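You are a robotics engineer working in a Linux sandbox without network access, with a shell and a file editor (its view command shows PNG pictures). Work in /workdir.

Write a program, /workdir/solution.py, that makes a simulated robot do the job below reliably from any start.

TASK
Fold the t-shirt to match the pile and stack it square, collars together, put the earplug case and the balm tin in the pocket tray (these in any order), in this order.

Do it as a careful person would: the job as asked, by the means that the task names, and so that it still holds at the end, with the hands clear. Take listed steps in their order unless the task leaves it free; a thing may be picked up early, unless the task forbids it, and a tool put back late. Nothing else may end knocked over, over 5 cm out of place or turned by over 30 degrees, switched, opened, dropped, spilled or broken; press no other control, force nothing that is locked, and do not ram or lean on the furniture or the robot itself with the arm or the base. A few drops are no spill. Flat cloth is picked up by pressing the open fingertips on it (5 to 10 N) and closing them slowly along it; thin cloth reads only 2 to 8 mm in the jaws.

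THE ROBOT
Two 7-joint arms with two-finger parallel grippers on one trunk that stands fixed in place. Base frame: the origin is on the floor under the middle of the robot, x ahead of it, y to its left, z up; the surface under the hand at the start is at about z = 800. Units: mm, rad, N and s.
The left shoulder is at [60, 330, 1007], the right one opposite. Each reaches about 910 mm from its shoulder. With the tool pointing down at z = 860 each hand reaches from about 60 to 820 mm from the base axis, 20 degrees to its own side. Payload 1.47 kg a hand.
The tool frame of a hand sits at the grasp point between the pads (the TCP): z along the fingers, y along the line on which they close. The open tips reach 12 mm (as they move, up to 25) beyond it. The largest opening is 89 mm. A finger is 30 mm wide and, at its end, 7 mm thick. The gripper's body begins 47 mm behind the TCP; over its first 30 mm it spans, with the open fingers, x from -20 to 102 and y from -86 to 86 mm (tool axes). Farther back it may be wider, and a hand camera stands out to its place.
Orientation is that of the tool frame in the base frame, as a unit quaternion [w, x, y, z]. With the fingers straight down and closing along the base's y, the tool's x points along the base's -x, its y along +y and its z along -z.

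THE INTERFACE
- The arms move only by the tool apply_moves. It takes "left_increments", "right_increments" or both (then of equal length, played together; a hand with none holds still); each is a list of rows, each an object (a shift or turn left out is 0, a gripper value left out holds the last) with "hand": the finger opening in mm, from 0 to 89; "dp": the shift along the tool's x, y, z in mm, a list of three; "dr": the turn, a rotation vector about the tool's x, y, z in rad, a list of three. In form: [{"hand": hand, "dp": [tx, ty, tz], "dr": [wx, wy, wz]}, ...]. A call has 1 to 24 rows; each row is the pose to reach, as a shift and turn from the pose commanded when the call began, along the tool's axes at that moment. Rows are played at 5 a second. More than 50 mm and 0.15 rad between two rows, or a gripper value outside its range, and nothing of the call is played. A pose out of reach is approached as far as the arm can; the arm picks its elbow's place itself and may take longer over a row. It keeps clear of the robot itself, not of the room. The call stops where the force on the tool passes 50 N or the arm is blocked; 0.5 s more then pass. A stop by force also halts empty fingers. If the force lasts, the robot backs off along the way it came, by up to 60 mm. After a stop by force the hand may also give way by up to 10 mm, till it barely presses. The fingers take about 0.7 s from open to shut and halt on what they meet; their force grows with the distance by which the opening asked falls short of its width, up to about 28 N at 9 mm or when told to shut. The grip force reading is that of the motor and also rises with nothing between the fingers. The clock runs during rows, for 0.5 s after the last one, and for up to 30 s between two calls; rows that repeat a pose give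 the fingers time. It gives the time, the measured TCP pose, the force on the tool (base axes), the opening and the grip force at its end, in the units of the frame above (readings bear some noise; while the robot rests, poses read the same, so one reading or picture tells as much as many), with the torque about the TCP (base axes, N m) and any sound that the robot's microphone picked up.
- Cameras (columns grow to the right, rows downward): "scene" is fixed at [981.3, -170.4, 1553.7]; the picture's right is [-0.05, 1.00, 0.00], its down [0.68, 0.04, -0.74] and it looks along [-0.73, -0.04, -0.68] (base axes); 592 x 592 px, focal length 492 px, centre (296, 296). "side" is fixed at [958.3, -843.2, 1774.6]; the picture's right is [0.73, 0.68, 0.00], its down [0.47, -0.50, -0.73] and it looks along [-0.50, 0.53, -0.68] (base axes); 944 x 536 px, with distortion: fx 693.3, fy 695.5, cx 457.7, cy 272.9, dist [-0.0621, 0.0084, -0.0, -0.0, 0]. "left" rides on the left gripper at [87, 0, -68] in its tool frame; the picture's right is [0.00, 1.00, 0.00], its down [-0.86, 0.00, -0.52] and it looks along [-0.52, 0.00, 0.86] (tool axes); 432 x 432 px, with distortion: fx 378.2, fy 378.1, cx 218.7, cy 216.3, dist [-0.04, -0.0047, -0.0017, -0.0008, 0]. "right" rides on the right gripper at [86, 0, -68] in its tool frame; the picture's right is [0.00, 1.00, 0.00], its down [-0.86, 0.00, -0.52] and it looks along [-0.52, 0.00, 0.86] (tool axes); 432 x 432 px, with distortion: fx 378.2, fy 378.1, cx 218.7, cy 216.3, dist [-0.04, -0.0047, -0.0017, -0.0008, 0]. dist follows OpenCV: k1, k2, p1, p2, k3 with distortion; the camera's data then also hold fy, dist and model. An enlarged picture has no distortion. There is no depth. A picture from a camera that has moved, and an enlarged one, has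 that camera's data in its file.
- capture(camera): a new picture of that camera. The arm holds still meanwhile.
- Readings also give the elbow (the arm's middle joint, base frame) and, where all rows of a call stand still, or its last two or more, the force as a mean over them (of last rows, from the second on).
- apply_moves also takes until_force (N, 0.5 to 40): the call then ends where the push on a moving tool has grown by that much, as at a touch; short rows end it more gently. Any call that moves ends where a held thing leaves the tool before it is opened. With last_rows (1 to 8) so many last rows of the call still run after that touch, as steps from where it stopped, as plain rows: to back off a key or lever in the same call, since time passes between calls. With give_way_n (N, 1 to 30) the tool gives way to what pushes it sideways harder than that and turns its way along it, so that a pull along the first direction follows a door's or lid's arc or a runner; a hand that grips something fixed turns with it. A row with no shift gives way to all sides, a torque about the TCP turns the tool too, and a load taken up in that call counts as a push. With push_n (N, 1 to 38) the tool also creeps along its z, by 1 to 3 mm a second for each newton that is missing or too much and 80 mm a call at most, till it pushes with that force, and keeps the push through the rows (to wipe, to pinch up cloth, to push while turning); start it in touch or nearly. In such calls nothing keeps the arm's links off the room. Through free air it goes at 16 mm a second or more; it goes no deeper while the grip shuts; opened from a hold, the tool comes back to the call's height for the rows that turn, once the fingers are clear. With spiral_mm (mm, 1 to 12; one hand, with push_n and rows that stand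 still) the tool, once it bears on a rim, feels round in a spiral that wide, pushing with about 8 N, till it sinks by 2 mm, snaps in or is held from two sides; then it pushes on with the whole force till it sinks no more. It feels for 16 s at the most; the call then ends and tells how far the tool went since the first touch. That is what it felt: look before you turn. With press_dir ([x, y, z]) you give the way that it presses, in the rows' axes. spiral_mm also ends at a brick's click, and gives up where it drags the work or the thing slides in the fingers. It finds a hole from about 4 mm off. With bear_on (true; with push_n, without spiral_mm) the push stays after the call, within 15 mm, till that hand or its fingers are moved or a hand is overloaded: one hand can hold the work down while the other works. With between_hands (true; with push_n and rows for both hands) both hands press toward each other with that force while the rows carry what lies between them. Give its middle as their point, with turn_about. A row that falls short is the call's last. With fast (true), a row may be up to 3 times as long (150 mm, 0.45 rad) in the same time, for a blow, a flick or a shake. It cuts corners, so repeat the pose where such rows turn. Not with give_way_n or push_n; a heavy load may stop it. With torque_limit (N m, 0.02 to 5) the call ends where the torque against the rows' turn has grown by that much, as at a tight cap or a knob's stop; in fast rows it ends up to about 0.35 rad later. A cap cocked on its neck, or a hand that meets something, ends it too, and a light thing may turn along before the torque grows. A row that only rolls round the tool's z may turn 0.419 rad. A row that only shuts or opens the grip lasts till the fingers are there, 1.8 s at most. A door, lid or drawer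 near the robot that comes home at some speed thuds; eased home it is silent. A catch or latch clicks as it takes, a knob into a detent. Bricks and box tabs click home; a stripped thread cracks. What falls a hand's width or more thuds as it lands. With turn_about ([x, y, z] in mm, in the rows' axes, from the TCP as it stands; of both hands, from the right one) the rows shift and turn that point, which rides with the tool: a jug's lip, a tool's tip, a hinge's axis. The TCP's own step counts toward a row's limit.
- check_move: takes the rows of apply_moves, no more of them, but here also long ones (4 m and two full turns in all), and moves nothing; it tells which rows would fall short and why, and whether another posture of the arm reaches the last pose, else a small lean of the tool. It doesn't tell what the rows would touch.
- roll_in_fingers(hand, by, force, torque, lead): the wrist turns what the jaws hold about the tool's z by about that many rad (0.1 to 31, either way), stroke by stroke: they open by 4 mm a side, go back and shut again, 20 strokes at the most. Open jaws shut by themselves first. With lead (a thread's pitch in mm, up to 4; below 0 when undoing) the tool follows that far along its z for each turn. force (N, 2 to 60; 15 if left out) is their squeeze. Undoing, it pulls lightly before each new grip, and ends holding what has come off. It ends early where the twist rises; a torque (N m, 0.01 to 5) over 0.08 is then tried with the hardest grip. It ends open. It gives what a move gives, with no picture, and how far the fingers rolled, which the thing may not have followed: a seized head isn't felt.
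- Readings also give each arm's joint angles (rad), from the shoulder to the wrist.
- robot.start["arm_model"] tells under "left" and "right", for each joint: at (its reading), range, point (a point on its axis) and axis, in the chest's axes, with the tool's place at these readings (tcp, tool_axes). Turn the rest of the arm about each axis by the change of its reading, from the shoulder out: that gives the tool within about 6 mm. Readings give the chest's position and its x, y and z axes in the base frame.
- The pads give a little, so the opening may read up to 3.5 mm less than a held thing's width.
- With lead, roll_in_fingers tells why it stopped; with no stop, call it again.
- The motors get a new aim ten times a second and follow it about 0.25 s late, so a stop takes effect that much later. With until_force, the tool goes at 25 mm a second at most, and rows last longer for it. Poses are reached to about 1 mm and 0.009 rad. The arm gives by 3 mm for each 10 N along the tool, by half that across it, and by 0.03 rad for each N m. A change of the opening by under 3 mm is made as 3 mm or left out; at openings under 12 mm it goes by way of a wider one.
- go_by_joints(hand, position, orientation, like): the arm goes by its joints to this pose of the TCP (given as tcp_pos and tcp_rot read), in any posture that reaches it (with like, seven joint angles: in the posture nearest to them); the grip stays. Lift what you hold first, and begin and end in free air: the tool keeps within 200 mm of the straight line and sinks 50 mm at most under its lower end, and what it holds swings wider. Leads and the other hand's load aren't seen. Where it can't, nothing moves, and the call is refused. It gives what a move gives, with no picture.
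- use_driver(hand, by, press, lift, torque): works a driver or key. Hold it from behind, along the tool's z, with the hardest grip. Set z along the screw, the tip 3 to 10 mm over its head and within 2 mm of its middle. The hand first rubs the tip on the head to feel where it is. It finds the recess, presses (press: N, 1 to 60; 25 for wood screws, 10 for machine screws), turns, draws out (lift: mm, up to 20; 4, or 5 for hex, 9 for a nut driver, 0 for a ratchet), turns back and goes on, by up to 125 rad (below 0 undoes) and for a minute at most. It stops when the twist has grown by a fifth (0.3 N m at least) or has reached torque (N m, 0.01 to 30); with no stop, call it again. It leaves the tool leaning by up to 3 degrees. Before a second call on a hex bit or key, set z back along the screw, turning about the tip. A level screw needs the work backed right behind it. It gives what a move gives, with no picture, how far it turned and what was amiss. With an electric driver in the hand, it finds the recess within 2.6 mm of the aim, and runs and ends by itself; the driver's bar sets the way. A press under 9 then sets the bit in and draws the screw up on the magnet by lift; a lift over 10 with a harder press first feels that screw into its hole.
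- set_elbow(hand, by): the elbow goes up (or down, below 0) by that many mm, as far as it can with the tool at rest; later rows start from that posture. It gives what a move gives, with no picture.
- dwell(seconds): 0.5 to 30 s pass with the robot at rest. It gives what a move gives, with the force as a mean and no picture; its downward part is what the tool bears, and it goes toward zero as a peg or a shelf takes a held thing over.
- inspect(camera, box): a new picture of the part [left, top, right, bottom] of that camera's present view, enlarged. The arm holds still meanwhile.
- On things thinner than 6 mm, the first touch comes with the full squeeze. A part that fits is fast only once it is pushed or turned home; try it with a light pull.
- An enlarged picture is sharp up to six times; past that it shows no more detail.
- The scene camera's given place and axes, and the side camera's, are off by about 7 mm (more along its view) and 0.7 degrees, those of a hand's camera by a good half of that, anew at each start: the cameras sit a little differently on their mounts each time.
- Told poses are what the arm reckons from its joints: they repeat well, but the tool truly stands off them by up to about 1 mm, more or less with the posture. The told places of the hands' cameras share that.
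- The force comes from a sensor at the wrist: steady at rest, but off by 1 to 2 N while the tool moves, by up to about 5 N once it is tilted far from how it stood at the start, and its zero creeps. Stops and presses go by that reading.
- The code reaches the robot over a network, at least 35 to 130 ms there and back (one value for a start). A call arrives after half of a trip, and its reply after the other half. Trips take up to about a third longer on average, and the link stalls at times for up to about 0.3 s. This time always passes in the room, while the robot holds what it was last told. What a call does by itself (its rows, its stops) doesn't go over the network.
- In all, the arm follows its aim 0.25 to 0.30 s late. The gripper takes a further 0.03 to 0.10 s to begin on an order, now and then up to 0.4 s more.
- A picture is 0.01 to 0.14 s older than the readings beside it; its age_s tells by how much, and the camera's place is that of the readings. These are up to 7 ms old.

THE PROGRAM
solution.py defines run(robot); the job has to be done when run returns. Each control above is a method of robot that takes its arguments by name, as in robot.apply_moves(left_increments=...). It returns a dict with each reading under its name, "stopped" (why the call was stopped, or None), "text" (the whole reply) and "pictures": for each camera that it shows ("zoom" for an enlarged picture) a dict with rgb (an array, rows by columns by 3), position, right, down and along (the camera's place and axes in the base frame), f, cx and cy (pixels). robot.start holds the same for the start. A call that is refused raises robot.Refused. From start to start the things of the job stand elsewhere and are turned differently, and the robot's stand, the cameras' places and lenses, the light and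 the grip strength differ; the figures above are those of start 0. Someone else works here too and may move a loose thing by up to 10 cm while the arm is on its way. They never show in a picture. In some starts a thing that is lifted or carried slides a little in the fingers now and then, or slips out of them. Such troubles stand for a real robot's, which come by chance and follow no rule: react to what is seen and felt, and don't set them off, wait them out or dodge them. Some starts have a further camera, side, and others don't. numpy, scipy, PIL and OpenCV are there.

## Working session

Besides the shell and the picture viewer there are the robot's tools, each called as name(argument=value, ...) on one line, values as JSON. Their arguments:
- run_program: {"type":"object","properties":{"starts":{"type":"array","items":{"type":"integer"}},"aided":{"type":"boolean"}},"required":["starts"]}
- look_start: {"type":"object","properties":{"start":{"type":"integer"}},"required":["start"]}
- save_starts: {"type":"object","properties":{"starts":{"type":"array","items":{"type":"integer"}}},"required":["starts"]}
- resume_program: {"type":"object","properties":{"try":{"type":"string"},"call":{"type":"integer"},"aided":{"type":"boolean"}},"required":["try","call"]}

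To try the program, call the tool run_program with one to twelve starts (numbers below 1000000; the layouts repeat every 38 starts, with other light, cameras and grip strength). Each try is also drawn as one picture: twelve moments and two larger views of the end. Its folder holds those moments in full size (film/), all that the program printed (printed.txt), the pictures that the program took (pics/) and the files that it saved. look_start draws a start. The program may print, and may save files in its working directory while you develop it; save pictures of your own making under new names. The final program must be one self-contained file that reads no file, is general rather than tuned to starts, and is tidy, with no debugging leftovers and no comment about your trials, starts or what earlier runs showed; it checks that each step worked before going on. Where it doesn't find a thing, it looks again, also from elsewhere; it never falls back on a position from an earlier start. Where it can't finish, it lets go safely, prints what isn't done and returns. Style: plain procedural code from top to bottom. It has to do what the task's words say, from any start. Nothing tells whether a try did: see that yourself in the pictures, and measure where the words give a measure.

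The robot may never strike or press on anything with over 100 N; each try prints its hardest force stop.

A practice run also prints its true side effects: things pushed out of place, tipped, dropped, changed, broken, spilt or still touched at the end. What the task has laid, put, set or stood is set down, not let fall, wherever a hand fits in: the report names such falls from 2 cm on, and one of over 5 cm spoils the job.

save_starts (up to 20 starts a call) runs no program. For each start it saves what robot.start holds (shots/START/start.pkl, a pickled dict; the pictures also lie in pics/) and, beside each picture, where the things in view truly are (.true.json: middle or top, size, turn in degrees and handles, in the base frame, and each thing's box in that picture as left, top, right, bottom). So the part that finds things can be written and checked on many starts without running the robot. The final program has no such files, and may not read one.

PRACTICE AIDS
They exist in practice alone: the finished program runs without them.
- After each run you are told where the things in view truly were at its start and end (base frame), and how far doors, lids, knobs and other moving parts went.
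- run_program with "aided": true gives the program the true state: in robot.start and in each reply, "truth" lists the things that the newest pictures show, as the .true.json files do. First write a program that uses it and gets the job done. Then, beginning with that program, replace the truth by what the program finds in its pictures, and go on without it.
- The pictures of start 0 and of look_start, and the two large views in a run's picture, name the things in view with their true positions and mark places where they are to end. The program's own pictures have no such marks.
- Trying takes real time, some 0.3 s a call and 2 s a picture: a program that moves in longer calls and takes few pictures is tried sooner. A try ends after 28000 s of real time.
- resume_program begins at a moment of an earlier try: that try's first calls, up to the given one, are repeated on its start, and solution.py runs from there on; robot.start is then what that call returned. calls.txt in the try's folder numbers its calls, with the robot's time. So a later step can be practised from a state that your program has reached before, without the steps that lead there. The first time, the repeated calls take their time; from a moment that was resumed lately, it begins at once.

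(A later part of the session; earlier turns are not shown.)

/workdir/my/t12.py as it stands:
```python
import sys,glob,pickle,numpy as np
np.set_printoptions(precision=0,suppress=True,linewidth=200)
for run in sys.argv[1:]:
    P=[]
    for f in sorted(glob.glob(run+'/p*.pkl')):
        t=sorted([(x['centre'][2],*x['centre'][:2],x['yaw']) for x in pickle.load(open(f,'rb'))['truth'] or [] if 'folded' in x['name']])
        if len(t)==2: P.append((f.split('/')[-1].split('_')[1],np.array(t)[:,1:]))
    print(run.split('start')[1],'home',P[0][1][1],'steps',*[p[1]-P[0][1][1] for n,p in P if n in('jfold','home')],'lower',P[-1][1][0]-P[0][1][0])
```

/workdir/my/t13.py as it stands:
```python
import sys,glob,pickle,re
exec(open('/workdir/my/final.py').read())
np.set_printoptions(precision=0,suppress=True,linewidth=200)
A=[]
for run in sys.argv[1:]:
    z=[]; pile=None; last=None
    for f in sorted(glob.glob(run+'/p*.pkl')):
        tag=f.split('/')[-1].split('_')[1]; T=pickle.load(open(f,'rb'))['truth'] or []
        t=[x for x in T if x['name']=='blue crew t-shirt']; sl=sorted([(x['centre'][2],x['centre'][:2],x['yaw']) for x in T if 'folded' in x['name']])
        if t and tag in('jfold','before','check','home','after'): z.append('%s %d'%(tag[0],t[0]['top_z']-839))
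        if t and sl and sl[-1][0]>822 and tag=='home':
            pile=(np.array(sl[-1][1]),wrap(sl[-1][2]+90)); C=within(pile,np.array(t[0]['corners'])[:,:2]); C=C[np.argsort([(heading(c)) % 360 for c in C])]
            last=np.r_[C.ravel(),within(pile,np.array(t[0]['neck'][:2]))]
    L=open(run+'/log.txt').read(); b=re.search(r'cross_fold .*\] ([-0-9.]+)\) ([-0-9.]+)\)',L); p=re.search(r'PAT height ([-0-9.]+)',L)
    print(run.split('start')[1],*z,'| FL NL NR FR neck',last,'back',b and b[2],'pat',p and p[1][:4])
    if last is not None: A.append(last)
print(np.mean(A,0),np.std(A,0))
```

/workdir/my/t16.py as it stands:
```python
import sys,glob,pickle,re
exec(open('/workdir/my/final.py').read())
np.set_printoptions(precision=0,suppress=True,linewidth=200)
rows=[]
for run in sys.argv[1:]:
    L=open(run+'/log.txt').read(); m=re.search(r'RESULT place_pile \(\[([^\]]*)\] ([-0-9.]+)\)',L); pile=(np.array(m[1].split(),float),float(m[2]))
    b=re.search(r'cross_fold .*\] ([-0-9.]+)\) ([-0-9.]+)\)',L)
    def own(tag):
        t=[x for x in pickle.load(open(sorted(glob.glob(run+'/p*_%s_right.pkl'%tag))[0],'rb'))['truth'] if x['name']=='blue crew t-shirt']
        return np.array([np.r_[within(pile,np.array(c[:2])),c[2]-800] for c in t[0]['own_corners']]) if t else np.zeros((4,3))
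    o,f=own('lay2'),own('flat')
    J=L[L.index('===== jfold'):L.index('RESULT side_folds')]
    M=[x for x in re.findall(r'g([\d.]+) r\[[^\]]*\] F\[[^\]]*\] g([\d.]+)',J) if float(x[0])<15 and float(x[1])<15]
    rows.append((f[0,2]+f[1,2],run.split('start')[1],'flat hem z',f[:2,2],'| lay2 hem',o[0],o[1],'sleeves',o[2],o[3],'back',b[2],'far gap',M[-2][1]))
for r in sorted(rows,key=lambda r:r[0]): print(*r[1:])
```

run_program(starts=[363,369,354,344,360,350,355,361,364,379,347,353], aided=true)

```text
start 363: the program ran to its end; ended at 309 s after 156 calls; force stops 0; side effects: none; picture: runs/035_start363/film.png
truly, at the start (base frame, mm): blue crew t-shirt middle [403.0, -479.0, 845.0], its own corners (two of the hem, then the upper outer ends) [[295.0, -484.0, 808.0], [414.0, -473.0, 801.0], [297.0, -539.0, 802.0], [332.0, -417.0, 801.0]], the middle of its top edge [529.0, -516.0, 803.0], 11% lying open; earplug case middle [479.0, 99.0, 810.0], turned -91.0 degrees; pocket tray top [349.0, 88.0, 804.0], turned -90.0 degrees; balm tin middle [468.0, 16.0, 810.0], turned -125.0 degrees; drill driver chuck middle [737.0, -40.0, 1007.0], turned to -0.0 degrees (shut 0.0, open 360.0); pocket tray middle [349.0, 88.0, 812.0], turned -90.0 degrees; drill driver trigger middle [832.0, -40.0, 959.0], slid to -0.0 (shut 0.0, open 8.0); drill driver middle [845.0, -40.0, 944.0], turned 90.0 degrees; drill driver direction switch middle [862.0, -44.0, 974.0], slid to 0.0 (shut 0.0, open 8.0); drill driver battery release button middle [806.0, -40.0, 838.0], slid to -0.0 (shut 0.0, open 4.0)
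truly, at the end (base frame, mm): blue crew t-shirt middle [495.0, -710.0, 851.0], its own corners (two of the hem, then the upper outer ends) [[618.0, -676.0, 841.0], [648.0, -731.0, 841.0], [557.0, -640.0, 840.0], [528.0, -724.0, 858.0]], the middle of its top edge [682.0, -707.0, 841.0], 28% lying open; earplug case middle [350.0, 120.0, 814.0], turned -90.0 degrees; pocket tray top [349.0, 87.0, 804.0], turned -90.0 degrees; balm tin middle [351.0, 62.0, 814.0], turned -125.0 degrees; pocket tray middle [349.0, 87.0, 812.0], turned -90.0 degrees; drill driver chuck middle [737.0, -40.0, 1007.0], turned to -0.0 degrees (shut 0.0, open 360.0); folded crew t-shirt middle [509.0, -708.0, 829.0], turned -86.0 degrees; folded crew t-shirt middle [516.0, -705.0, 809.0], turned -88.0 degrees
truly, parts that move: drill driver chuck turns from 0 (shut) to 360 (open) degrees: -0 at the start, -0 to -0 on the way, -0 at the end; drill driver trigger slides from 0 (shut) to 8 (open) mm: -0 at the start, -0 to -0 on the way, -0 at the end; drill driver direction switch slides from 0 (shut) to 8 (open) mm: 0 at the start, 0 to 0 on the way, 0 at the end; drill driver battery release button slides from 0 (shut) to 4 (open) mm: -0 at the start, -0 to -0 on the way, -0 at the end; arbor press ram slides from 0 (shut) to 40 (open) mm: -0 at the start, -0 to -0 on the way, -0 at the end; fluted dowel slides from 0 (shut) to 25 (open) mm: 0 at the start, 0 to 0 on the way, 0 at the end
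All done.

start 369: the program ran to its end; ended at 315 s after 159 calls; force stops 0; side effects: none; picture: runs/035_start369/film.png
truly, at the start (base frame, mm): blue crew t-shirt middle [343.0, -437.0, 845.0], its own corners (two of the hem, then the upper outer ends) [[236.0, -446.0, 808.0], [355.0, -430.0, 801.0], [241.0, -503.0, 801.0], [271.0, -378.0, 801.0]], the middle of its top edge [471.0, -468.0, 803.0], 11% lying open; earplug case middle [448.0, 159.0, 810.0], turned -70.0 degrees; pocket tray top [309.0, 125.0, 804.0], turned -76.0 degrees; balm tin middle [451.0, 77.0, 810.0], turned -78.0 degrees; pocket tray middle [309.0, 125.0, 812.0], turned -76.0 degrees; drill driver chuck middle [687.0, 10.0, 1007.0], turned to -0.0 degrees (shut 0.0, open 360.0); drill driver trigger middle [782.0, 10.0, 959.0], slid to -0.0 (shut 0.0, open 8.0); drill driver middle [795.0, 10.0, 944.0], turned 90.0 degrees; drill driver direction switch middle [812.0, 6.0, 974.0], slid to 0.0 (shut 0.0, open 8.0); drill driver battery release button middle [756.0, 10.0, 838.0], slid to -0.0 (shut 0.0, open 4.0)
truly, at the end (base frame, mm): blue crew t-shirt middle [433.0, -685.0, 852.0], its own corners (two of the hem, then the upper outer ends) [[561.0, -658.0, 841.0], [537.0, -689.0, 845.0], [493.0, -610.0, 845.0], [490.0, -727.0, 859.0]], the middle of its top edge [624.0, -673.0, 841.0], 28% lying open; earplug case middle [304.0, 153.0, 814.0], turned -76.0 degrees; pocket tray top [310.0, 125.0, 804.0], turned -76.0 degrees; balm tin middle [316.0, 96.0, 814.0], turned -64.0 degrees; pocket tray middle [310.0, 125.0, 812.0], turned -76.0 degrees; folded crew t-shirt middle [475.0, -666.0, 829.0], turned -87.0 degrees; drill driver chuck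 middle [687.0, 10.0, 1007.0], turned to -0.0 degrees (shut 0.0, open 360.0); folded crew t-shirt middle [477.0, -665.0, 809.0], turned -88.0 degrees
truly, parts that move: drill driver chuck turns from 0 (shut) to 360 (open) degrees: -0 at the start, -0 to -0 on the way, -0 at the end; drill driver trigger slides from 0 (shut) to 8 (open) mm: -0 at the start, -0 to -0 on the way, -0 at the end; drill driver direction switch slides from 0 (shut) to 8 (open) mm: 0 at the start, 0 to 0 on the way, 0 at the end; drill driver battery release button slides from 0 (shut) to 4 (open) mm: -0 at the start, -0 to -0 on the way, -0 at the end; glue gun trigger slides from 0 (shut) to 12 (open) mm: -0 at the start, -0 to -0 on the way, -0 at the end; arbor press ram slides from 0 (shut) to 40 (open) mm: -0 at the start, -0 to -0 on the way, -0 at the end; fluted dowel slides from 0 (shut) to 25 (open) mm: 0 at the start, 0 to 0 on the way, 0 at the end; arbor press lever turns from 0 (shut) to 100 (open) degrees: -0 at the start, -0 to -0 on the way, -0 at the end
All done.

start 354: the program ran to its end; ended at 329 s after 169 calls; force stops 0; side effects: none; picture: runs/035_start354/film.png
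truly, at the start (base frame, mm): blue crew t-shirt middle [437.0, -483.0, 845.0], its own corners (two of the hem, then the upper outer ends) [[329.0, -485.0, 808.0], [448.0, -477.0, 801.0], [330.0, -542.0, 801.0], [368.0, -420.0, 801.0]], the middle of its top edge [562.0, -523.0, 803.0], 12% lying open; earplug case middle [410.0, 123.0, 810.0], turned -98.0 degrees; pocket tray top [307.0, 100.0, 804.0], turned -95.0 degrees; balm tin middle [434.0, 30.0, 810.0], turned -96.0 degrees; pocket tray middle [307.0, 100.0, 812.0], turned -95.0 degrees; drill driver chuck middle [687.0, -40.0, 1007.0], turned to -0.0 degrees (shut 0.0, open 360.0)
truly, at the end (base frame, mm): blue crew t-shirt middle [445.0, -739.0, 855.0], its own corners (two of the hem, then the upper outer ends) [[549.0, -747.0, 861.0], [575.0, -771.0, 847.0], [508.0, -657.0, 840.0], [503.0, -757.0, 868.0]], the middle of its top edge [639.0, -714.0, 841.0], 28% lying open; earplug case middle [312.0, 130.0, 814.0], turned -96.0 degrees; pocket tray top [307.0, 99.0, 804.0], turned -95.0 degrees; balm tin middle [305.0, 71.0, 814.0], turned -99.0 degrees; pocket tray middle [307.0, 99.0, 812.0], turned -95.0 degrees; folded crew t-shirt middle [466.0, -728.0, 829.0], turned -85.0 degrees; drill driver chuck middle [687.0, -40.0, 1007.0], turned to -0.0 degrees (shut 0.0, open 360.0); folded crew t-shirt middle [473.0, -725.0, 809.0], turned -87.0 degrees
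truly, parts that move: drill driver chuck turns from 0 (shut) to 360 (open) degrees: -0 at the start, -0 to -0 on the way, -0 at the end; drill driver trigger slides from 0 (shut) to 8 (open) mm: -0 at the start, -0 to -0 on the way, -0 at the end; drill driver battery release button slides from 0 (shut) to 4 (open) mm: -0 at the start, -0 to -0 on the way, -0 at the end; drill driver direction switch slides from 0 (shut) to 8 (open) mm: 0 at the start, 0 to 0 on the way, 0 at the end; arbor press ram slides from 0 (shut) to 40 (open) mm: -0 at the start, -0 to -0 on the way, -0 at the end; fluted dowel slides from 0 (shut) to 25 (open) mm: 0 at the start, 0 to 0 on the way, 0 at the end
All done.

start 344: the program ran to its end; ended at 331 s after 160 calls; force stops 0; side effects: none; picture: runs/035_start344/film.png
truly, at the start (base frame, mm): blue crew t-shirt middle [347.0, -491.0, 845.0], its own corners (two of the hem, then the upper outer ends) [[240.0, -500.0, 808.0], [359.0, -485.0, 801.0], [244.0, -556.0, 802.0], [275.0, -432.0, 801.0]], the middle of its top edge [475.0, -524.0, 803.0], 11% lying open; earplug case middle [455.0, 133.0, 810.0], turned -73.0 degrees; pocket tray top [316.0, 116.0, 804.0], turned -84.0 degrees; balm tin middle [427.0, 25.0, 810.0], turned -95.0 degrees; drill driver chuck middle [687.0, -40.0, 1007.0], turned to -0.0 degrees (shut 0.0, open 360.0); pocket tray middle [316.0, 116.0, 812.0], turned -84.0 degrees; drill driver trigger middle [782.0, -40.0, 959.0], slid to -0.0 (shut 0.0, open 8.0); drill driver middle [795.0, -40.0, 944.0], turned 90.0 degrees; drill driver direction switch middle [812.0, -44.0, 974.0], slid to 0.0 (shut 0.0, open 8.0); drill driver battery release button middle [756.0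, -40.0, 838.0], slid to -0.0 (shut 0.0, open 4.0)
truly, at the end (base frame, mm): blue crew t-shirt middle [459.0, -707.0, 850.0], its own corners (two of the hem, then the upper outer ends) [[575.0, -682.0, 841.0], [610.0, -740.0, 841.0], [527.0, -634.0, 840.0], [508.0, -745.0, 848.0]], the middle of its top edge [646.0, -696.0, 841.0], 29% lying open; earplug case middle [316.0, 146.0, 814.0], turned -83.0 degrees; pocket tray top [316.0, 115.0, 804.0], turned -84.0 degrees; balm tin middle [321.0, 87.0, 814.0], turned -88.0 degrees; pocket tray middle [316.0, 115.0, 812.0], turned -84.0 degrees; drill driver chuck middle [687.0, -40.0, 1007.0], turned to -0.0 degrees (shut 0.0, open 360.0); folded crew t-shirt middle [478.0, -711.0, 829.0], turned -85.0 degrees; folded crew t-shirt middle [478.0, -708.0, 809.0], turned -87.0 degrees
truly, parts that move: drill driver chuck turns from 0 (shut) to 360 (open) degrees: -0 at the start, -0 to -0 on the way, -0 at the end; drill driver trigger slides from 0 (shut) to 8 (open) mm: -0 at the start, -0 to -0 on the way, -0 at the end; drill driver direction switch slides from 0 (shut) to 8 (open) mm: 0 at the start, 0 to 0 on the way, 0 at the end; drill driver battery release button slides from 0 (shut) to 4 (open) mm: -0 at the start, -0 to -0 on the way, -0 at the end; fluted dowel slides from 0 (shut) to 25 (open) mm: 0 at the start, 0 to 0 on the way, 0 at the end
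All done.

start 360: the program ran to its end; ended at 342 s after 171 calls; force stops 0; side effects: none; picture: runs/035_start360/film.png
truly, at the start (base frame, mm): blue crew t-shirt middle [468.0, -660.0, 845.0], its own corners (two of the hem, then the upper outer ends) [[361.0, -670.0, 808.0], [480.0, -653.0, 801.0], [366.0, -727.0, 801.0], [395.0, -602.0, 801.0]], the middle of its top edge [596.0, -690.0, 803.0], 12% lying open; earplug case middle [558.0, -14.0, 810.0], turned -112.0 degrees; pocket tray top [422.0, -41.0, 804.0], turned -79.0 degrees; balm tin middle [521.0, -159.0, 810.0], turned -97.0 degrees; pocket tray middle [422.0, -41.0, 812.0], turned -79.0 degrees; drill driver chuck middle [787.0, -190.0, 1007.0], turned to -0.0 degrees (shut 0.0, open 360.0)
truly, at the end (base frame, mm): blue crew t-shirt middle [542.0, -910.0, 852.0], its own corners (two of the hem, then the upper outer ends) [[668.0, -887.0, 841.0], [710.0, -942.0, 841.0], [592.0, -841.0, 840.0], [574.0, -924.0, 853.0]], the middle of its top edge [723.0, -898.0, 841.0], 28% lying open; earplug case middle [416.0, -11.0, 814.0], turned -78.0 degrees; pocket tray top [423.0, -41.0, 804.0], turned -79.0 degrees; balm tin middle [427.0, -68.0, 814.0], turned -86.0 degrees; pocket tray middle [423.0, -41.0, 812.0], turned -79.0 degrees; drill driver chuck middle [787.0, -190.0, 1007.0], turned to -0.0 degrees (shut 0.0, open 360.0); drill driver trigger middle [882.0, -190.0, 959.0], slid to -0.0 (shut 0.0, open 8.0)
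truly, parts that move: drill driver chuck turns from 0 (shut) to 360 (open) degrees: -0 at the start, -0 to -0 on the way, -0 at the end; drill driver trigger slides from 0 (shut) to 8 (open) mm: -0 at the start, -0 to -0 on the way, -0 at the end; drill driver battery release button slides from 0 (shut) to 4 (open) mm: -0 at the start, -0 to -0 on the way, -0 at the end; drill driver direction switch slides from 0 (shut) to 8 (open) mm: 0 at the start, 0 to 0 on the way, 0 at the end
All done.

start 350: the program ran to its end; ended at 323 s after 163 calls; force stops 0; side effects: none; picture: runs/035_start350/film.png
truly, at the start (base frame, mm): blue crew t-shirt middle [562.0, -656.0, 845.0], its own corners (two of the hem, then the upper outer ends) [[456.0, -671.0, 808.0], [573.0, -649.0, 801.0], [463.0, -728.0, 801.0], [486.0, -601.0, 801.0]], the middle of its top edge [692.0, -681.0, 803.0], 12% lying open; earplug case middle [593.0, -25.0, 810.0], turned -117.0 degrees; pocket tray top [479.0, -67.0, 804.0], turned -96.0 degrees; balm tin middle [596.0, -161.0, 810.0], turned -68.0 degrees
truly, at the end (base frame, mm): blue crew t-shirt middle [565.0, -919.0, 852.0], its own corners (two of the hem, then the upper outer ends) [[658.0, -912.0, 849.0], [734.0, -998.0, 850.0], [639.0, -864.0, 840.0], [614.0, -959.0, 853.0]], the middle of its top edge [748.0, -901.0, 841.0], 29% lying open; earplug case middle [488.0, -35.0, 814.0], turned -97.0 degrees; pocket tray top [481.0, -67.0, 804.0], turned -96.0 degrees; balm tin middle [481.0, -98.0, 814.0], turned -71.0 degrees; pocket tray middle [481.0, -67.0, 812.0], turned -96.0 degrees; drill driver chuck middle [837.0, -190.0, 1007.0], turned to -0.0 degrees (shut 0.0, open 360.0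)
truly, parts that move: drill driver chuck turns from 0 (shut) to 360 (open) degrees: -0 at the start, -0 to -0 on the way, -0 at the end; glue gun trigger slides from 0 (shut) to 12 (open) mm: -0 at the start, -0 to -0 on the way, -0 at the end; glue gun switch turns from -8 (shut) to 8 (open) degrees: -8 at the start, -8 to -8 on the way, -8 at the end; drill driver trigger slides from 0 (shut) to 8 (open) mm: -0 at the start, -0 to -0 on the way, -0 at the end; drill driver battery release button slides from 0 (shut) to 4 (open) mm: -0 at the start, -0 to -0 on the way, -0 at the end; drill driver direction switch slides from 0 (shut) to 8 (open) mm: 0 at the start, 0 to 0 on the way, 0 at the end; arbor press ram slides from 0 (shut) to 40 (open) mm: -0 at the start, -0 to -0 on the way, -0 at the end
All done.

start 355: the program ran to its end; ended at 338 s after 164 calls; force stops 0; side effects: none; picture: runs/035_start355/film.png
truly, at the start (base frame, mm): blue crew t-shirt middle [504.0, -651.0, 845.0], its own corners (two of the hem, then the upper outer ends) [[396.0, -657.0, 808.0], [515.0, -644.0, 801.0], [399.0, -714.0, 801.0], [432.0, -590.0, 801.0]], the middle of its top edge [630.0, -685.0, 803.0], 11% lying open; earplug case middle [544.0, -30.0, 810.0], turned -94.0 degrees; pocket tray top [440.0, -30.0, 804.0], turned -98.0 degrees; balm tin middle [604.0, -113.0, 810.0], turned -81.0 degrees
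truly, at the end (base frame, mm): blue crew t-shirt middle [599.0, -917.0, 851.0], its own corners (two of the hem, then the upper outer ends) [[722.0, -889.0, 841.0], [764.0, -954.0, 841.0], [663.0, -861.0, 840.0], [627.0, -947.0, 857.0]], the middle of its top edge [780.0, -891.0, 841.0], 28% lying open; earplug case middle [447.0, 1.0, 814.0], turned -99.0 degrees; pocket tray top [440.0, -30.0, 804.0], turned -98.0 degrees; balm tin middle [438.0, -57.0, 814.0], turned -90.0 degrees; pocket tray middle [440.0, -30.0, 812.0], turned -98.0 degrees; drill driver chuck middle [837.0, -190.0, 1007.0], turned to -0.0 degrees (shut 0.0, open 360.0)
truly, parts that move: drill driver chuck turns from 0 (shut) to 360 (open) degrees: -0 at the start, -0 to -0 on the way, -0 at the end; drill driver battery release button slides from 0 (shut) to 4 (open) mm: -0 at the start, -0 to -0 on the way, -0 at the end; drill driver trigger slides from 0 (shut) to 8 (open) mm: -0 at the start, -0 to -0 on the way, -0 at the end; drill driver direction switch slides from 0 (shut) to 8 (open) mm: 0 at the start, 0 to 0 on the way, 0 at the end; arbor press ram slides from 0 (shut) to 40 (open) mm: -0 at the start, -0 to -0 on the way, -0 at the end
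All done.

start 361: the program ran to its end; ended at 306 s after 155 calls; force stops 0; side effects: none; picture: runs/035_start361/film.png
truly, at the start (base frame, mm): blue crew t-shirt middle [499.0, -624.0, 845.0], its own corners (two of the hem, then the upper outer ends) [[391.0, -625.0, 808.0], [511.0, -618.0, 801.0], [391.0, -682.0, 801.0], [430.0, -560.0, 801.0]], the middle of its top edge [624.0, -665.0, 803.0], 12% lying open; earplug case middle [536.0, -32.0, 810.0], turned -92.0 degrees; pocket tray top [430.0, -97.0, 804.0], turned -97.0 degrees; balm tin middle [548.0, -110.0, 810.0], turned -82.0 degrees; pocket tray middle [430.0, -97.0, 812.0], turned -97.0 degrees
truly, at the end (base frame, mm): blue crew t-shirt middle [539.0, -930.0, 852.0], its own corners (two of the hem, then the upper outer ends) [[656.0, -898.0, 841.0], [707.0, -962.0, 841.0], [588.0, -861.0, 840.0], [586.0, -950.0, 852.0]], the middle of its top edge [722.0, -909.0, 841.0], 28% lying open; earplug case middle [434.0, -64.0, 814.0], turned -97.0 degrees; pocket tray top [430.0, -95.0, 804.0], turned -97.0 degrees; balm tin middle [426.0, -124.0, 814.0], turned -88.0 degrees; pocket tray middle [430.0, -95.0, 812.0], turned -97.0 degrees; drill driver chuck middle [787.0, -190.0, 1007.0], turned to -0.0 degrees (shut 0.0, open 360.0)
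truly, parts that move: drill driver chuck turns from 0 (shut) to 360 (open) degrees: -0 at the start, -0 to -0 on the way, -0 at the end; glue gun switch turns from -8 (shut) to 8 (open) degrees: -8 at the start, -8 to -8 on the way, -8 at the end; glue gun trigger slides from 0 (shut) to 12 (open) mm: -0 at the start, -0 to -0 on the way, -0 at the end; fluted dowel slides from 0 (shut) to 25 (open) mm: 0 at the start, 0 to 0 on the way, 0 at the end; drill driver trigger slides from 0 (shut) to 8 (open) mm: -0 at the start, -0 to -0 on the way, -0 at the end; drill driver battery release button slides from 0 (shut) to 4 (open) mm: -0 at the start, -0 to -0 on the way, -0 at the end; drill driver direction switch slides from 0 (shut) to 8 (open) mm: 0 at the start, 0 to 0 on the way, 0 at the end; arbor press ram slides from 0 (shut) to 40 (open) mm: -0 at the start, -0 to -0 on the way, -0 at the end
All done.

start 364: the program ran to its end; ended at 357 s after 167 calls; force stops 0; side effects: none; picture: runs/035_start364/film.png
truly, at the start (base frame, mm): blue crew t-shirt middle [575.0, -644.0, 845.0], its own corners (two of the hem, then the upper outer ends) [[468.0, -653.0, 808.0], [587.0, -637.0, 801.0], [473.0, -710.0, 801.0], [502.0, -585.0, 801.0]], the middle of its top edge [703.0, -675.0, 803.0], 12% lying open; earplug case middle [568.0, -52.0, 810.0], turned -107.0 degrees; pocket tray top [449.0, -70.0, 804.0], turned -103.0 degrees; balm tin middle [557.0, -134.0, 810.0], turned -95.0 degrees; pocket tray middle [449.0, -70.0, 812.0], turned -103.0 degrees
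truly, at the end (base frame, mm): blue crew t-shirt middle [592.0, -922.0, 852.0], its own corners (two of the hem, then the upper outer ends) [[723.0, -868.0, 841.0], [754.0, -968.0, 841.0], [645.0, -859.0, 840.0], [624.0, -947.0, 851.0]], the middle of its top edge [771.0, -926.0, 841.0], 27% lying open; earplug case middle [457.0, -40.0, 814.0], turned -104.0 degrees; pocket tray top [450.0, -70.0, 804.0], turned -103.0 degrees; balm tin middle [444.0, -97.0, 814.0], turned -108.0 degrees; pocket tray middle [450.0, -70.0, 812.0], turned -103.0 degrees; drill driver chuck middle [837.0, -190.0, 1007.0], turned to -0.0 degrees (shut 0.0, open 360.0)
truly, parts that move: drill driver chuck turns from 0 (shut) to 360 (open) degrees: -0 at the start, -0 to -0 on the way, -0 at the end; glue gun trigger slides from 0 (shut) to 12 (open) mm: -0 at the start, -0 to -0 on the way, -0 at the end; glue gun switch turns from -8 (shut) to 8 (open) degrees: -8 at the start, -8 to -8 on the way, -8 at the end; fluted dowel slides from 0 (shut) to 25 (open) mm: 0 at the start, 0 to 0 on the way, 0 at the end; drill driver trigger slides from 0 (shut) to 8 (open) mm: -0 at the start, -0 to -0 on the way, -0 at the end; drill driver battery release button slides from 0 (shut) to 4 (open) mm: -0 at the start, -0 to -0 on the way, -0 at the end; drill driver direction switch slides from 0 (shut) to 8 (open) mm: 0 at the start, 0 to 0 on the way, 0 at the end; arbor press ram slides from 0 (shut) to 40 (open) mm: -0 at the start, -0 to -0 on the way, -0 at the end
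All done.

start 379: the program ran to its end; ended at 326 s after 157 calls; force stops 0; side effects: none; picture: runs/035_start379/film.png
truly, at the start (base frame, mm): blue crew t-shirt middle [485.0, -633.0, 845.0], its own corners (two of the hem, then the upper outer ends) [[377.0, -637.0, 808.0], [496.0, -627.0, 801.0], [379.0, -694.0, 801.0], [415.0, -571.0, 801.0]], the middle of its top edge [611.0, -671.0, 803.0], 12% lying open; earplug case middle [530.0, -69.0, 810.0], turned -55.0 degrees; pocket tray top [407.0, -82.0, 804.0], turned -100.0 degrees; balm tin middle [527.0, -146.0, 810.0], turned -85.0 degrees; pocket tray middle [407.0, -82.0, 812.0], turned -100.0 degrees; drill driver chuck middle [787.0, -190.0, 1007.0], turned to -0.0 degrees (shut 0.0, open 360.0)
truly, at the end (base frame, mm): blue crew t-shirt middle [528.0, -920.0, 851.0], its own corners (two of the hem, then the upper outer ends) [[626.0, -894.0, 845.0], [689.0, -974.0, 845.0], [580.0, -854.0, 840.0], [576.0, -949.0, 853.0]], the middle of its top edge [716.0, -909.0, 841.0], 28% lying open; earplug case middle [413.0, -52.0, 814.0], turned -100.0 degrees; pocket tray top [407.0, -83.0, 804.0], turned -100.0 degrees; balm tin middle [405.0, -107.0, 814.0], turned -92.0 degrees; pocket tray middle [407.0, -83.0, 812.0], turned -100.0 degrees; drill driver chuck middle [787.0, -190.0, 1007.0], turned to -0.0 degrees (shut 0.0, open 360.0)
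truly, parts that move: drill driver chuck turns from 0 (shut) to 360 (open) degrees: -0 at the start, -0 to -0 on the way, -0 at the end; drill driver battery release button slides from 0 (shut) to 4 (open) mm: -0 at the start, -0 to -0 on the way, -0 at the end; fluted dowel slides from 0 (shut) to 25 (open) mm: 0 at the start, 0 to 0 on the way, 0 at the end
All done.

start 347: the program ran to its end; ended at 317 s after 154 calls; force stops 0; side effects: none; picture: runs/035_start347/film.png
truly, at the start (base frame, mm): blue crew t-shirt middle [501.0, -472.0, 845.0], its own corners (two of the hem, then the upper outer ends) [[395.0, -491.0, 808.0], [512.0, -464.0, 801.0], [405.0, -546.0, 801.0], [423.0, -420.0, 801.0]], the middle of its top edge [631.0, -491.0, 803.0], 12% lying open; earplug case middle [525.0, 161.0, 810.0], turned -68.0 degrees; pocket tray top [398.0, 164.0, 804.0], turned -106.0 degrees; balm tin middle [526.0, 74.0, 810.0], turned -64.0 degrees; pocket tray middle [398.0, 164.0, 812.0], turned -106.0 degrees; drill driver chuck middle [787.0, 10.0, 1007.0], turned to -0.0 degrees (shut 0.0, open 360.0)
truly, at the end (base frame, mm): blue crew t-shirt middle [505.0, -725.0, 853.0], its own corners (two of the hem, then the upper outer ends) [[610.0, -729.0, 850.0], [579.0, -762.0, 861.0], [573.0, -643.0, 840.0], [562.0, -771.0, 862.0]], the middle of its top edge [705.0, -713.0, 841.0], 29% lying open; earplug case middle [407.0, 195.0, 814.0], turned -106.0 degrees; pocket tray top [399.0, 164.0, 804.0], turned -106.0 degrees; balm tin middle [392.0, 138.0, 814.0], turned -80.0 degrees; pocket tray middle [399.0, 164.0, 812.0], turned -106.0 degrees; drill driver chuck middle [787.0, 10.0, 1007.0], turned to -0.0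 degrees (shut 0.0, open 360.0); folded crew t-shirt middle [529.0, -720.0, 829.0], turned -88.0 degrees; folded crew t-shirt middle [535.0, -721.0, 809.0], turned -90.0 degrees
truly, parts that move: drill driver chuck turns from 0 (shut) to 360 (open) degrees: -0 at the start, -0 to -0 on the way, -0 at the end; fluted dowel slides from 0 (shut) to 25 (open) mm: 0 at the start, 0 to 0 on the way, 0 at the end; arbor press ram slides from 0 (shut) to 40 (open) mm: -0 at the start, -0 to -0 on the way, -0 at the end; spare battery release button slides from 0 (shut) to 4 (open) mm: -0 at the start, -0 to -0 on the way, -0 at the end
All done.

start 353: the program ran to its end; ended at 329 s after 160 calls; force stops 0; side effects: none; picture: runs/035_start353/film.png
truly, at the start (base frame, mm): blue crew t-shirt middle [458.0, -665.0, 845.0], its own corners (two of the hem, then the upper outer ends) [[350.0, -676.0, 808.0], [469.0, -658.0, 801.0], [356.0, -733.0, 801.0], [383.0, -608.0, 801.0]], the middle of its top edge [586.0, -694.0, 803.0], 11% lying open; earplug case middle [520.0, -17.0, 810.0], turned -114.0 degrees; pocket tray top [388.0, -47.0, 804.0], turned -86.0 degrees; balm tin middle [544.0, -158.0, 810.0], turned -115.0 degrees; pocket tray middle [388.0, -47.0, 812.0], turned -86.0 degrees; drill driver chuck middle [787.0, -190.0, 1007.0], turned to -0.0 degrees (shut 0.0, open 360.0)
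truly, at the end (base frame, mm): blue crew t-shirt middle [554.0, -904.0, 853.0], its own corners (two of the hem, then the upper outer ends) [[697.0, -834.0, 841.0], [670.0, -872.0, 841.0], [590.0, -813.0, 840.0], [579.0, -907.0, 864.0]], the middle of its top edge [732.0, -856.0, 841.0], 27% lying open; earplug case middle [388.0, -17.0, 814.0], turned -87.0 degrees; pocket tray top [388.0, -48.0, 804.0], turned -86.0 degrees; balm tin middle [392.0, -75.0, 814.0], turned -112.0 degrees; pocket tray middle [388.0, -48.0, 812.0], turned -86.0 degrees; drill driver chuck middle [787.0, -190.0, 1007.0], turned to 0.0 degrees (shut 0.0, open 360.0)
truly, parts that move: drill driver chuck turns from 0 (shut) to 360 (open) degrees: -0 at the start, -0 to -0 on the way, 0 at the end; drill driver battery release button slides from 0 (shut) to 4 (open) mm: -0 at the start, -0 to -0 on the way, -0 at the end; drill driver trigger slides from 0 (shut) to 8 (open) mm: -0 at the start, -0 to -0 on the way, -0 at the end; drill driver direction switch slides from 0 (shut) to 8 (open) mm: 0 at the start, 0 to 0 on the way, 0 at the end
All done.
```

```bash
cd /workdir; R=$(ls -d runs/035_start*); python3 my/pk.py my/v.png 4 'p*_check_right' 850 $R; python3 my/t13.py $R; python3 my/t16.py $R; python3 my/t12.py $R | tail -13; python3 my/pk.py my/v2.png 4 'p*_flat_right' 820 $R
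```

```text
344 j 49 c 42 h 41 h 41 | FL NL NR FR neck [ 149.  142. -191.  135. -169. -120.  156. -136.  169.    0.] back -166.6 pat None
347 j 51 c 46 h 46 h 46 | FL NL NR FR neck [ 152.  137. -171.  131. -169. -113.  167. -131.  176.    1.] back -165.5 pat None
350 j 47 c 44 h 44 h 44 | FL NL NR FR neck [ 148.  137. -183.  126. -158. -125.  157. -148.  171.    1.] back -174.2 pat None
353 j 48 c 44 h 43 h 43 | FL NL NR FR neck [ 152.  119. -169.  121. -172. -122.  151. -136.  163.   -4.] back -151.4 pat None
354 j 53 c 50 h 50 h 50 | FL NL NR FR neck [ 153.  109. -162.  133. -162. -122.  166. -134.  174.   -1.] back -162.5 pat None
355 j 46 c 40 h 40 h 39 | FL NL NR FR neck [ 140.  137. -179.  128. -167. -133.  150. -145.  169.    6.] back -165.9 pat None
360 j 42 c 42 h 43 h 43 | FL NL NR FR neck [ 143.  138. -169.  126. -168. -121.  153. -137.  172.   -3.] back -163.5 pat None
361 j 47 c 43 h 43 h 43 | FL NL NR FR neck [ 142.  132. -174.  127. -169. -118.  149. -142.  170.   -6.] back -161.1 pat None
363 j 39 c 39 h 38 h 38 | FL NL NR FR neck [ 148.  135. -172.  132. -176. -125.  151. -140.  173.  -11.] back -168.7 pat None
364 j 52 c 50 h 50 h 50 h 50 | FL NL NR FR neck [ 143.  132. -172.  131. -165. -118.  148. -141.  163.   -7.] back -156.2 pat None
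369 j 45 c 43 h 43 h 43 | FL NL NR FR neck [ 125.  121. -199.  110. -197. -128.  143. -148.  148.  -15.] back -163.9 pat None
379 j 55 c 52 h 51 h 51 | FL NL NR FR neck [ 154.  129. -178.  125. -165. -120.  154. -143.  175.   -9.] back -168.9 pat None
[ 146.  130. -176.  127. -170. -122.  154. -140.  169.   -4.] [ 8.  9. 10.  6.  9.  5.  7.  5.  7.  6.]
364 flat hem z [-131. -171.] | lay2 hem [102. 159.   3.] [ 103. -292.    2.] sleeves [ -34. -304.    1.] [ 10. 158.  13.] back -156.2 far gap 6.8
355 flat hem z [-116. -163.] | lay2 hem [104.  98.  41.] [ 103. -291.    2.] sleeves [  -1. -316.    1.] [  9. 168.   1.] back -165.9 far gap 6.5
350 flat hem z [-114. -160.] | lay2 hem [ 87. 126.  41.] [ 102. -262.    2.] sleeves [   5. -293.    1.] [ 82. 155.   2.] back -174.2 far gap 6.0
361 flat hem z [-117. -150.] | lay2 hem [107. 146.  30.] [ 102. -289.    2.] sleeves [ -60. -337.    1.] [ 21. 204.   3.] back -161.1 far gap 6.5
347 flat hem z [-124. -142.] | lay2 hem [ 87. 131.  44.] [ 112. -261.    2.] sleeves [ -23. -307.    1.] [ 41. 222.   5.] back -165.5 far gap 5.6
379 flat hem z [-100. -156.] | lay2 hem [ 53. 125.  44.] [ 107. -265.    2.] sleeves [ -24. -294.    1.] [ 39. 154.  16.] back -168.9 far gap 5.9
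360 flat hem z [-118. -136.] | lay2 hem [104. 144.   3.] [ 106. -297.    2.] sleeves [  -6. -327.    1.] [ 35. 153.  18.] back -163.5 far gap 6.4
363 flat hem z [-120.  -90.] | lay2 hem [103. 153.  10.] [  95. -279.    2.] sleeves [ -41. -354.    2.] [ 33. 172.   1.] back -168.7 far gap 6.4
369 flat hem z [-83.   1.] | lay2 hem [113. 169.  21.] [ 102. -298.   10.] sleeves [ -32. -305.    6.] [ 41. 194.   8.] back -163.9 far gap 4.9
354 flat hem z [-82.   1.] | lay2 hem [ 84. 138.   7.] [ 101. -280.    6.] sleeves [ -30. -297.    1.] [ 69. 175.   3.] back -162.5 far gap 4.7
344 flat hem z [-69.   2.] | lay2 hem [ 93. 141.   2.] [ 109. -285.    2.] sleeves [ -41. -318.    1.] [ 46. 165.   4.] back -166.6 far gap 6.0
353 flat hem z [ 30. -44.] | lay2 hem [120. 155.  17.] [ 104. -305.    2.] sleeves [ -26. -303.    1.] [ -2. 165.   9.] back -151.4 far gap 5.2
344 home [ 461. -711.  -83.] steps [ 56. 406.   1.] [ 40. 205.  -5.] [17.  0. -2.] lower [12.  4. -1.]
347 home [ 525. -721.  -90.] steps [ 10. 405.  -1.] [  8. 205.   2.] [4. 1. 2.] lower [4. 8. 2.]
350 home [ 575. -913.  -88.] steps [-40. 559.  -2.] [-20. 282.   2.] [ 2. -1.  2.] lower [2. 7. 3.]
353 home [ 560. -896.  -76.] steps [-64. 537. -14.] [-25. 274.   2.] [13.  2.  1.] lower [12.  5.  2.]
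354 home [ 453. -727.  -85.] steps [ 70. 428.   2.] [ 43. 214.  -7.] [13. -1.  0.] lower [15.  5.  1.]
355 home [ 613. -910.  -85.] steps [-80. 558.  -5.] [-39. 280.   0.] [-1. -2.  0.] lower [-7.  3.  2.]
360 home [ 543. -908.  -86.] steps [-33. 538.  -4.] [-10. 270.   1.] [ 8. -2.  1.] lower [8. 7. 2.]
361 home [ 546. -927.  -84.] steps [-47. 570.  -6.] [-21. 287.   2.] [7. 0. 2.] lower [7. 8. 2.]
363 home [ 500. -707.  -88.] steps [ 37. 398.   1.] [ 23. 200.   2.] [ 9. -1.  2.] lower [10.  8.  3.]
364 home [ 608. -922.  -90.] steps [-80. 578.   0.] [-48. 290.   1.] [-20. 148.   1.] [0. 0. 1.] lower [-6.  8.  3.]
369 home [ 442. -667.  -83.] steps [ 74. 389.   0.] [ 54. 185.  -9.] [33.  1. -4.] lower [30.  3. -2.]
379 home [ 538. -918.  -86.] steps [-38. 556.  -6.] [-14. 280.   2.] [3. 0. 2.] lower [-3.  8.  2.]
```

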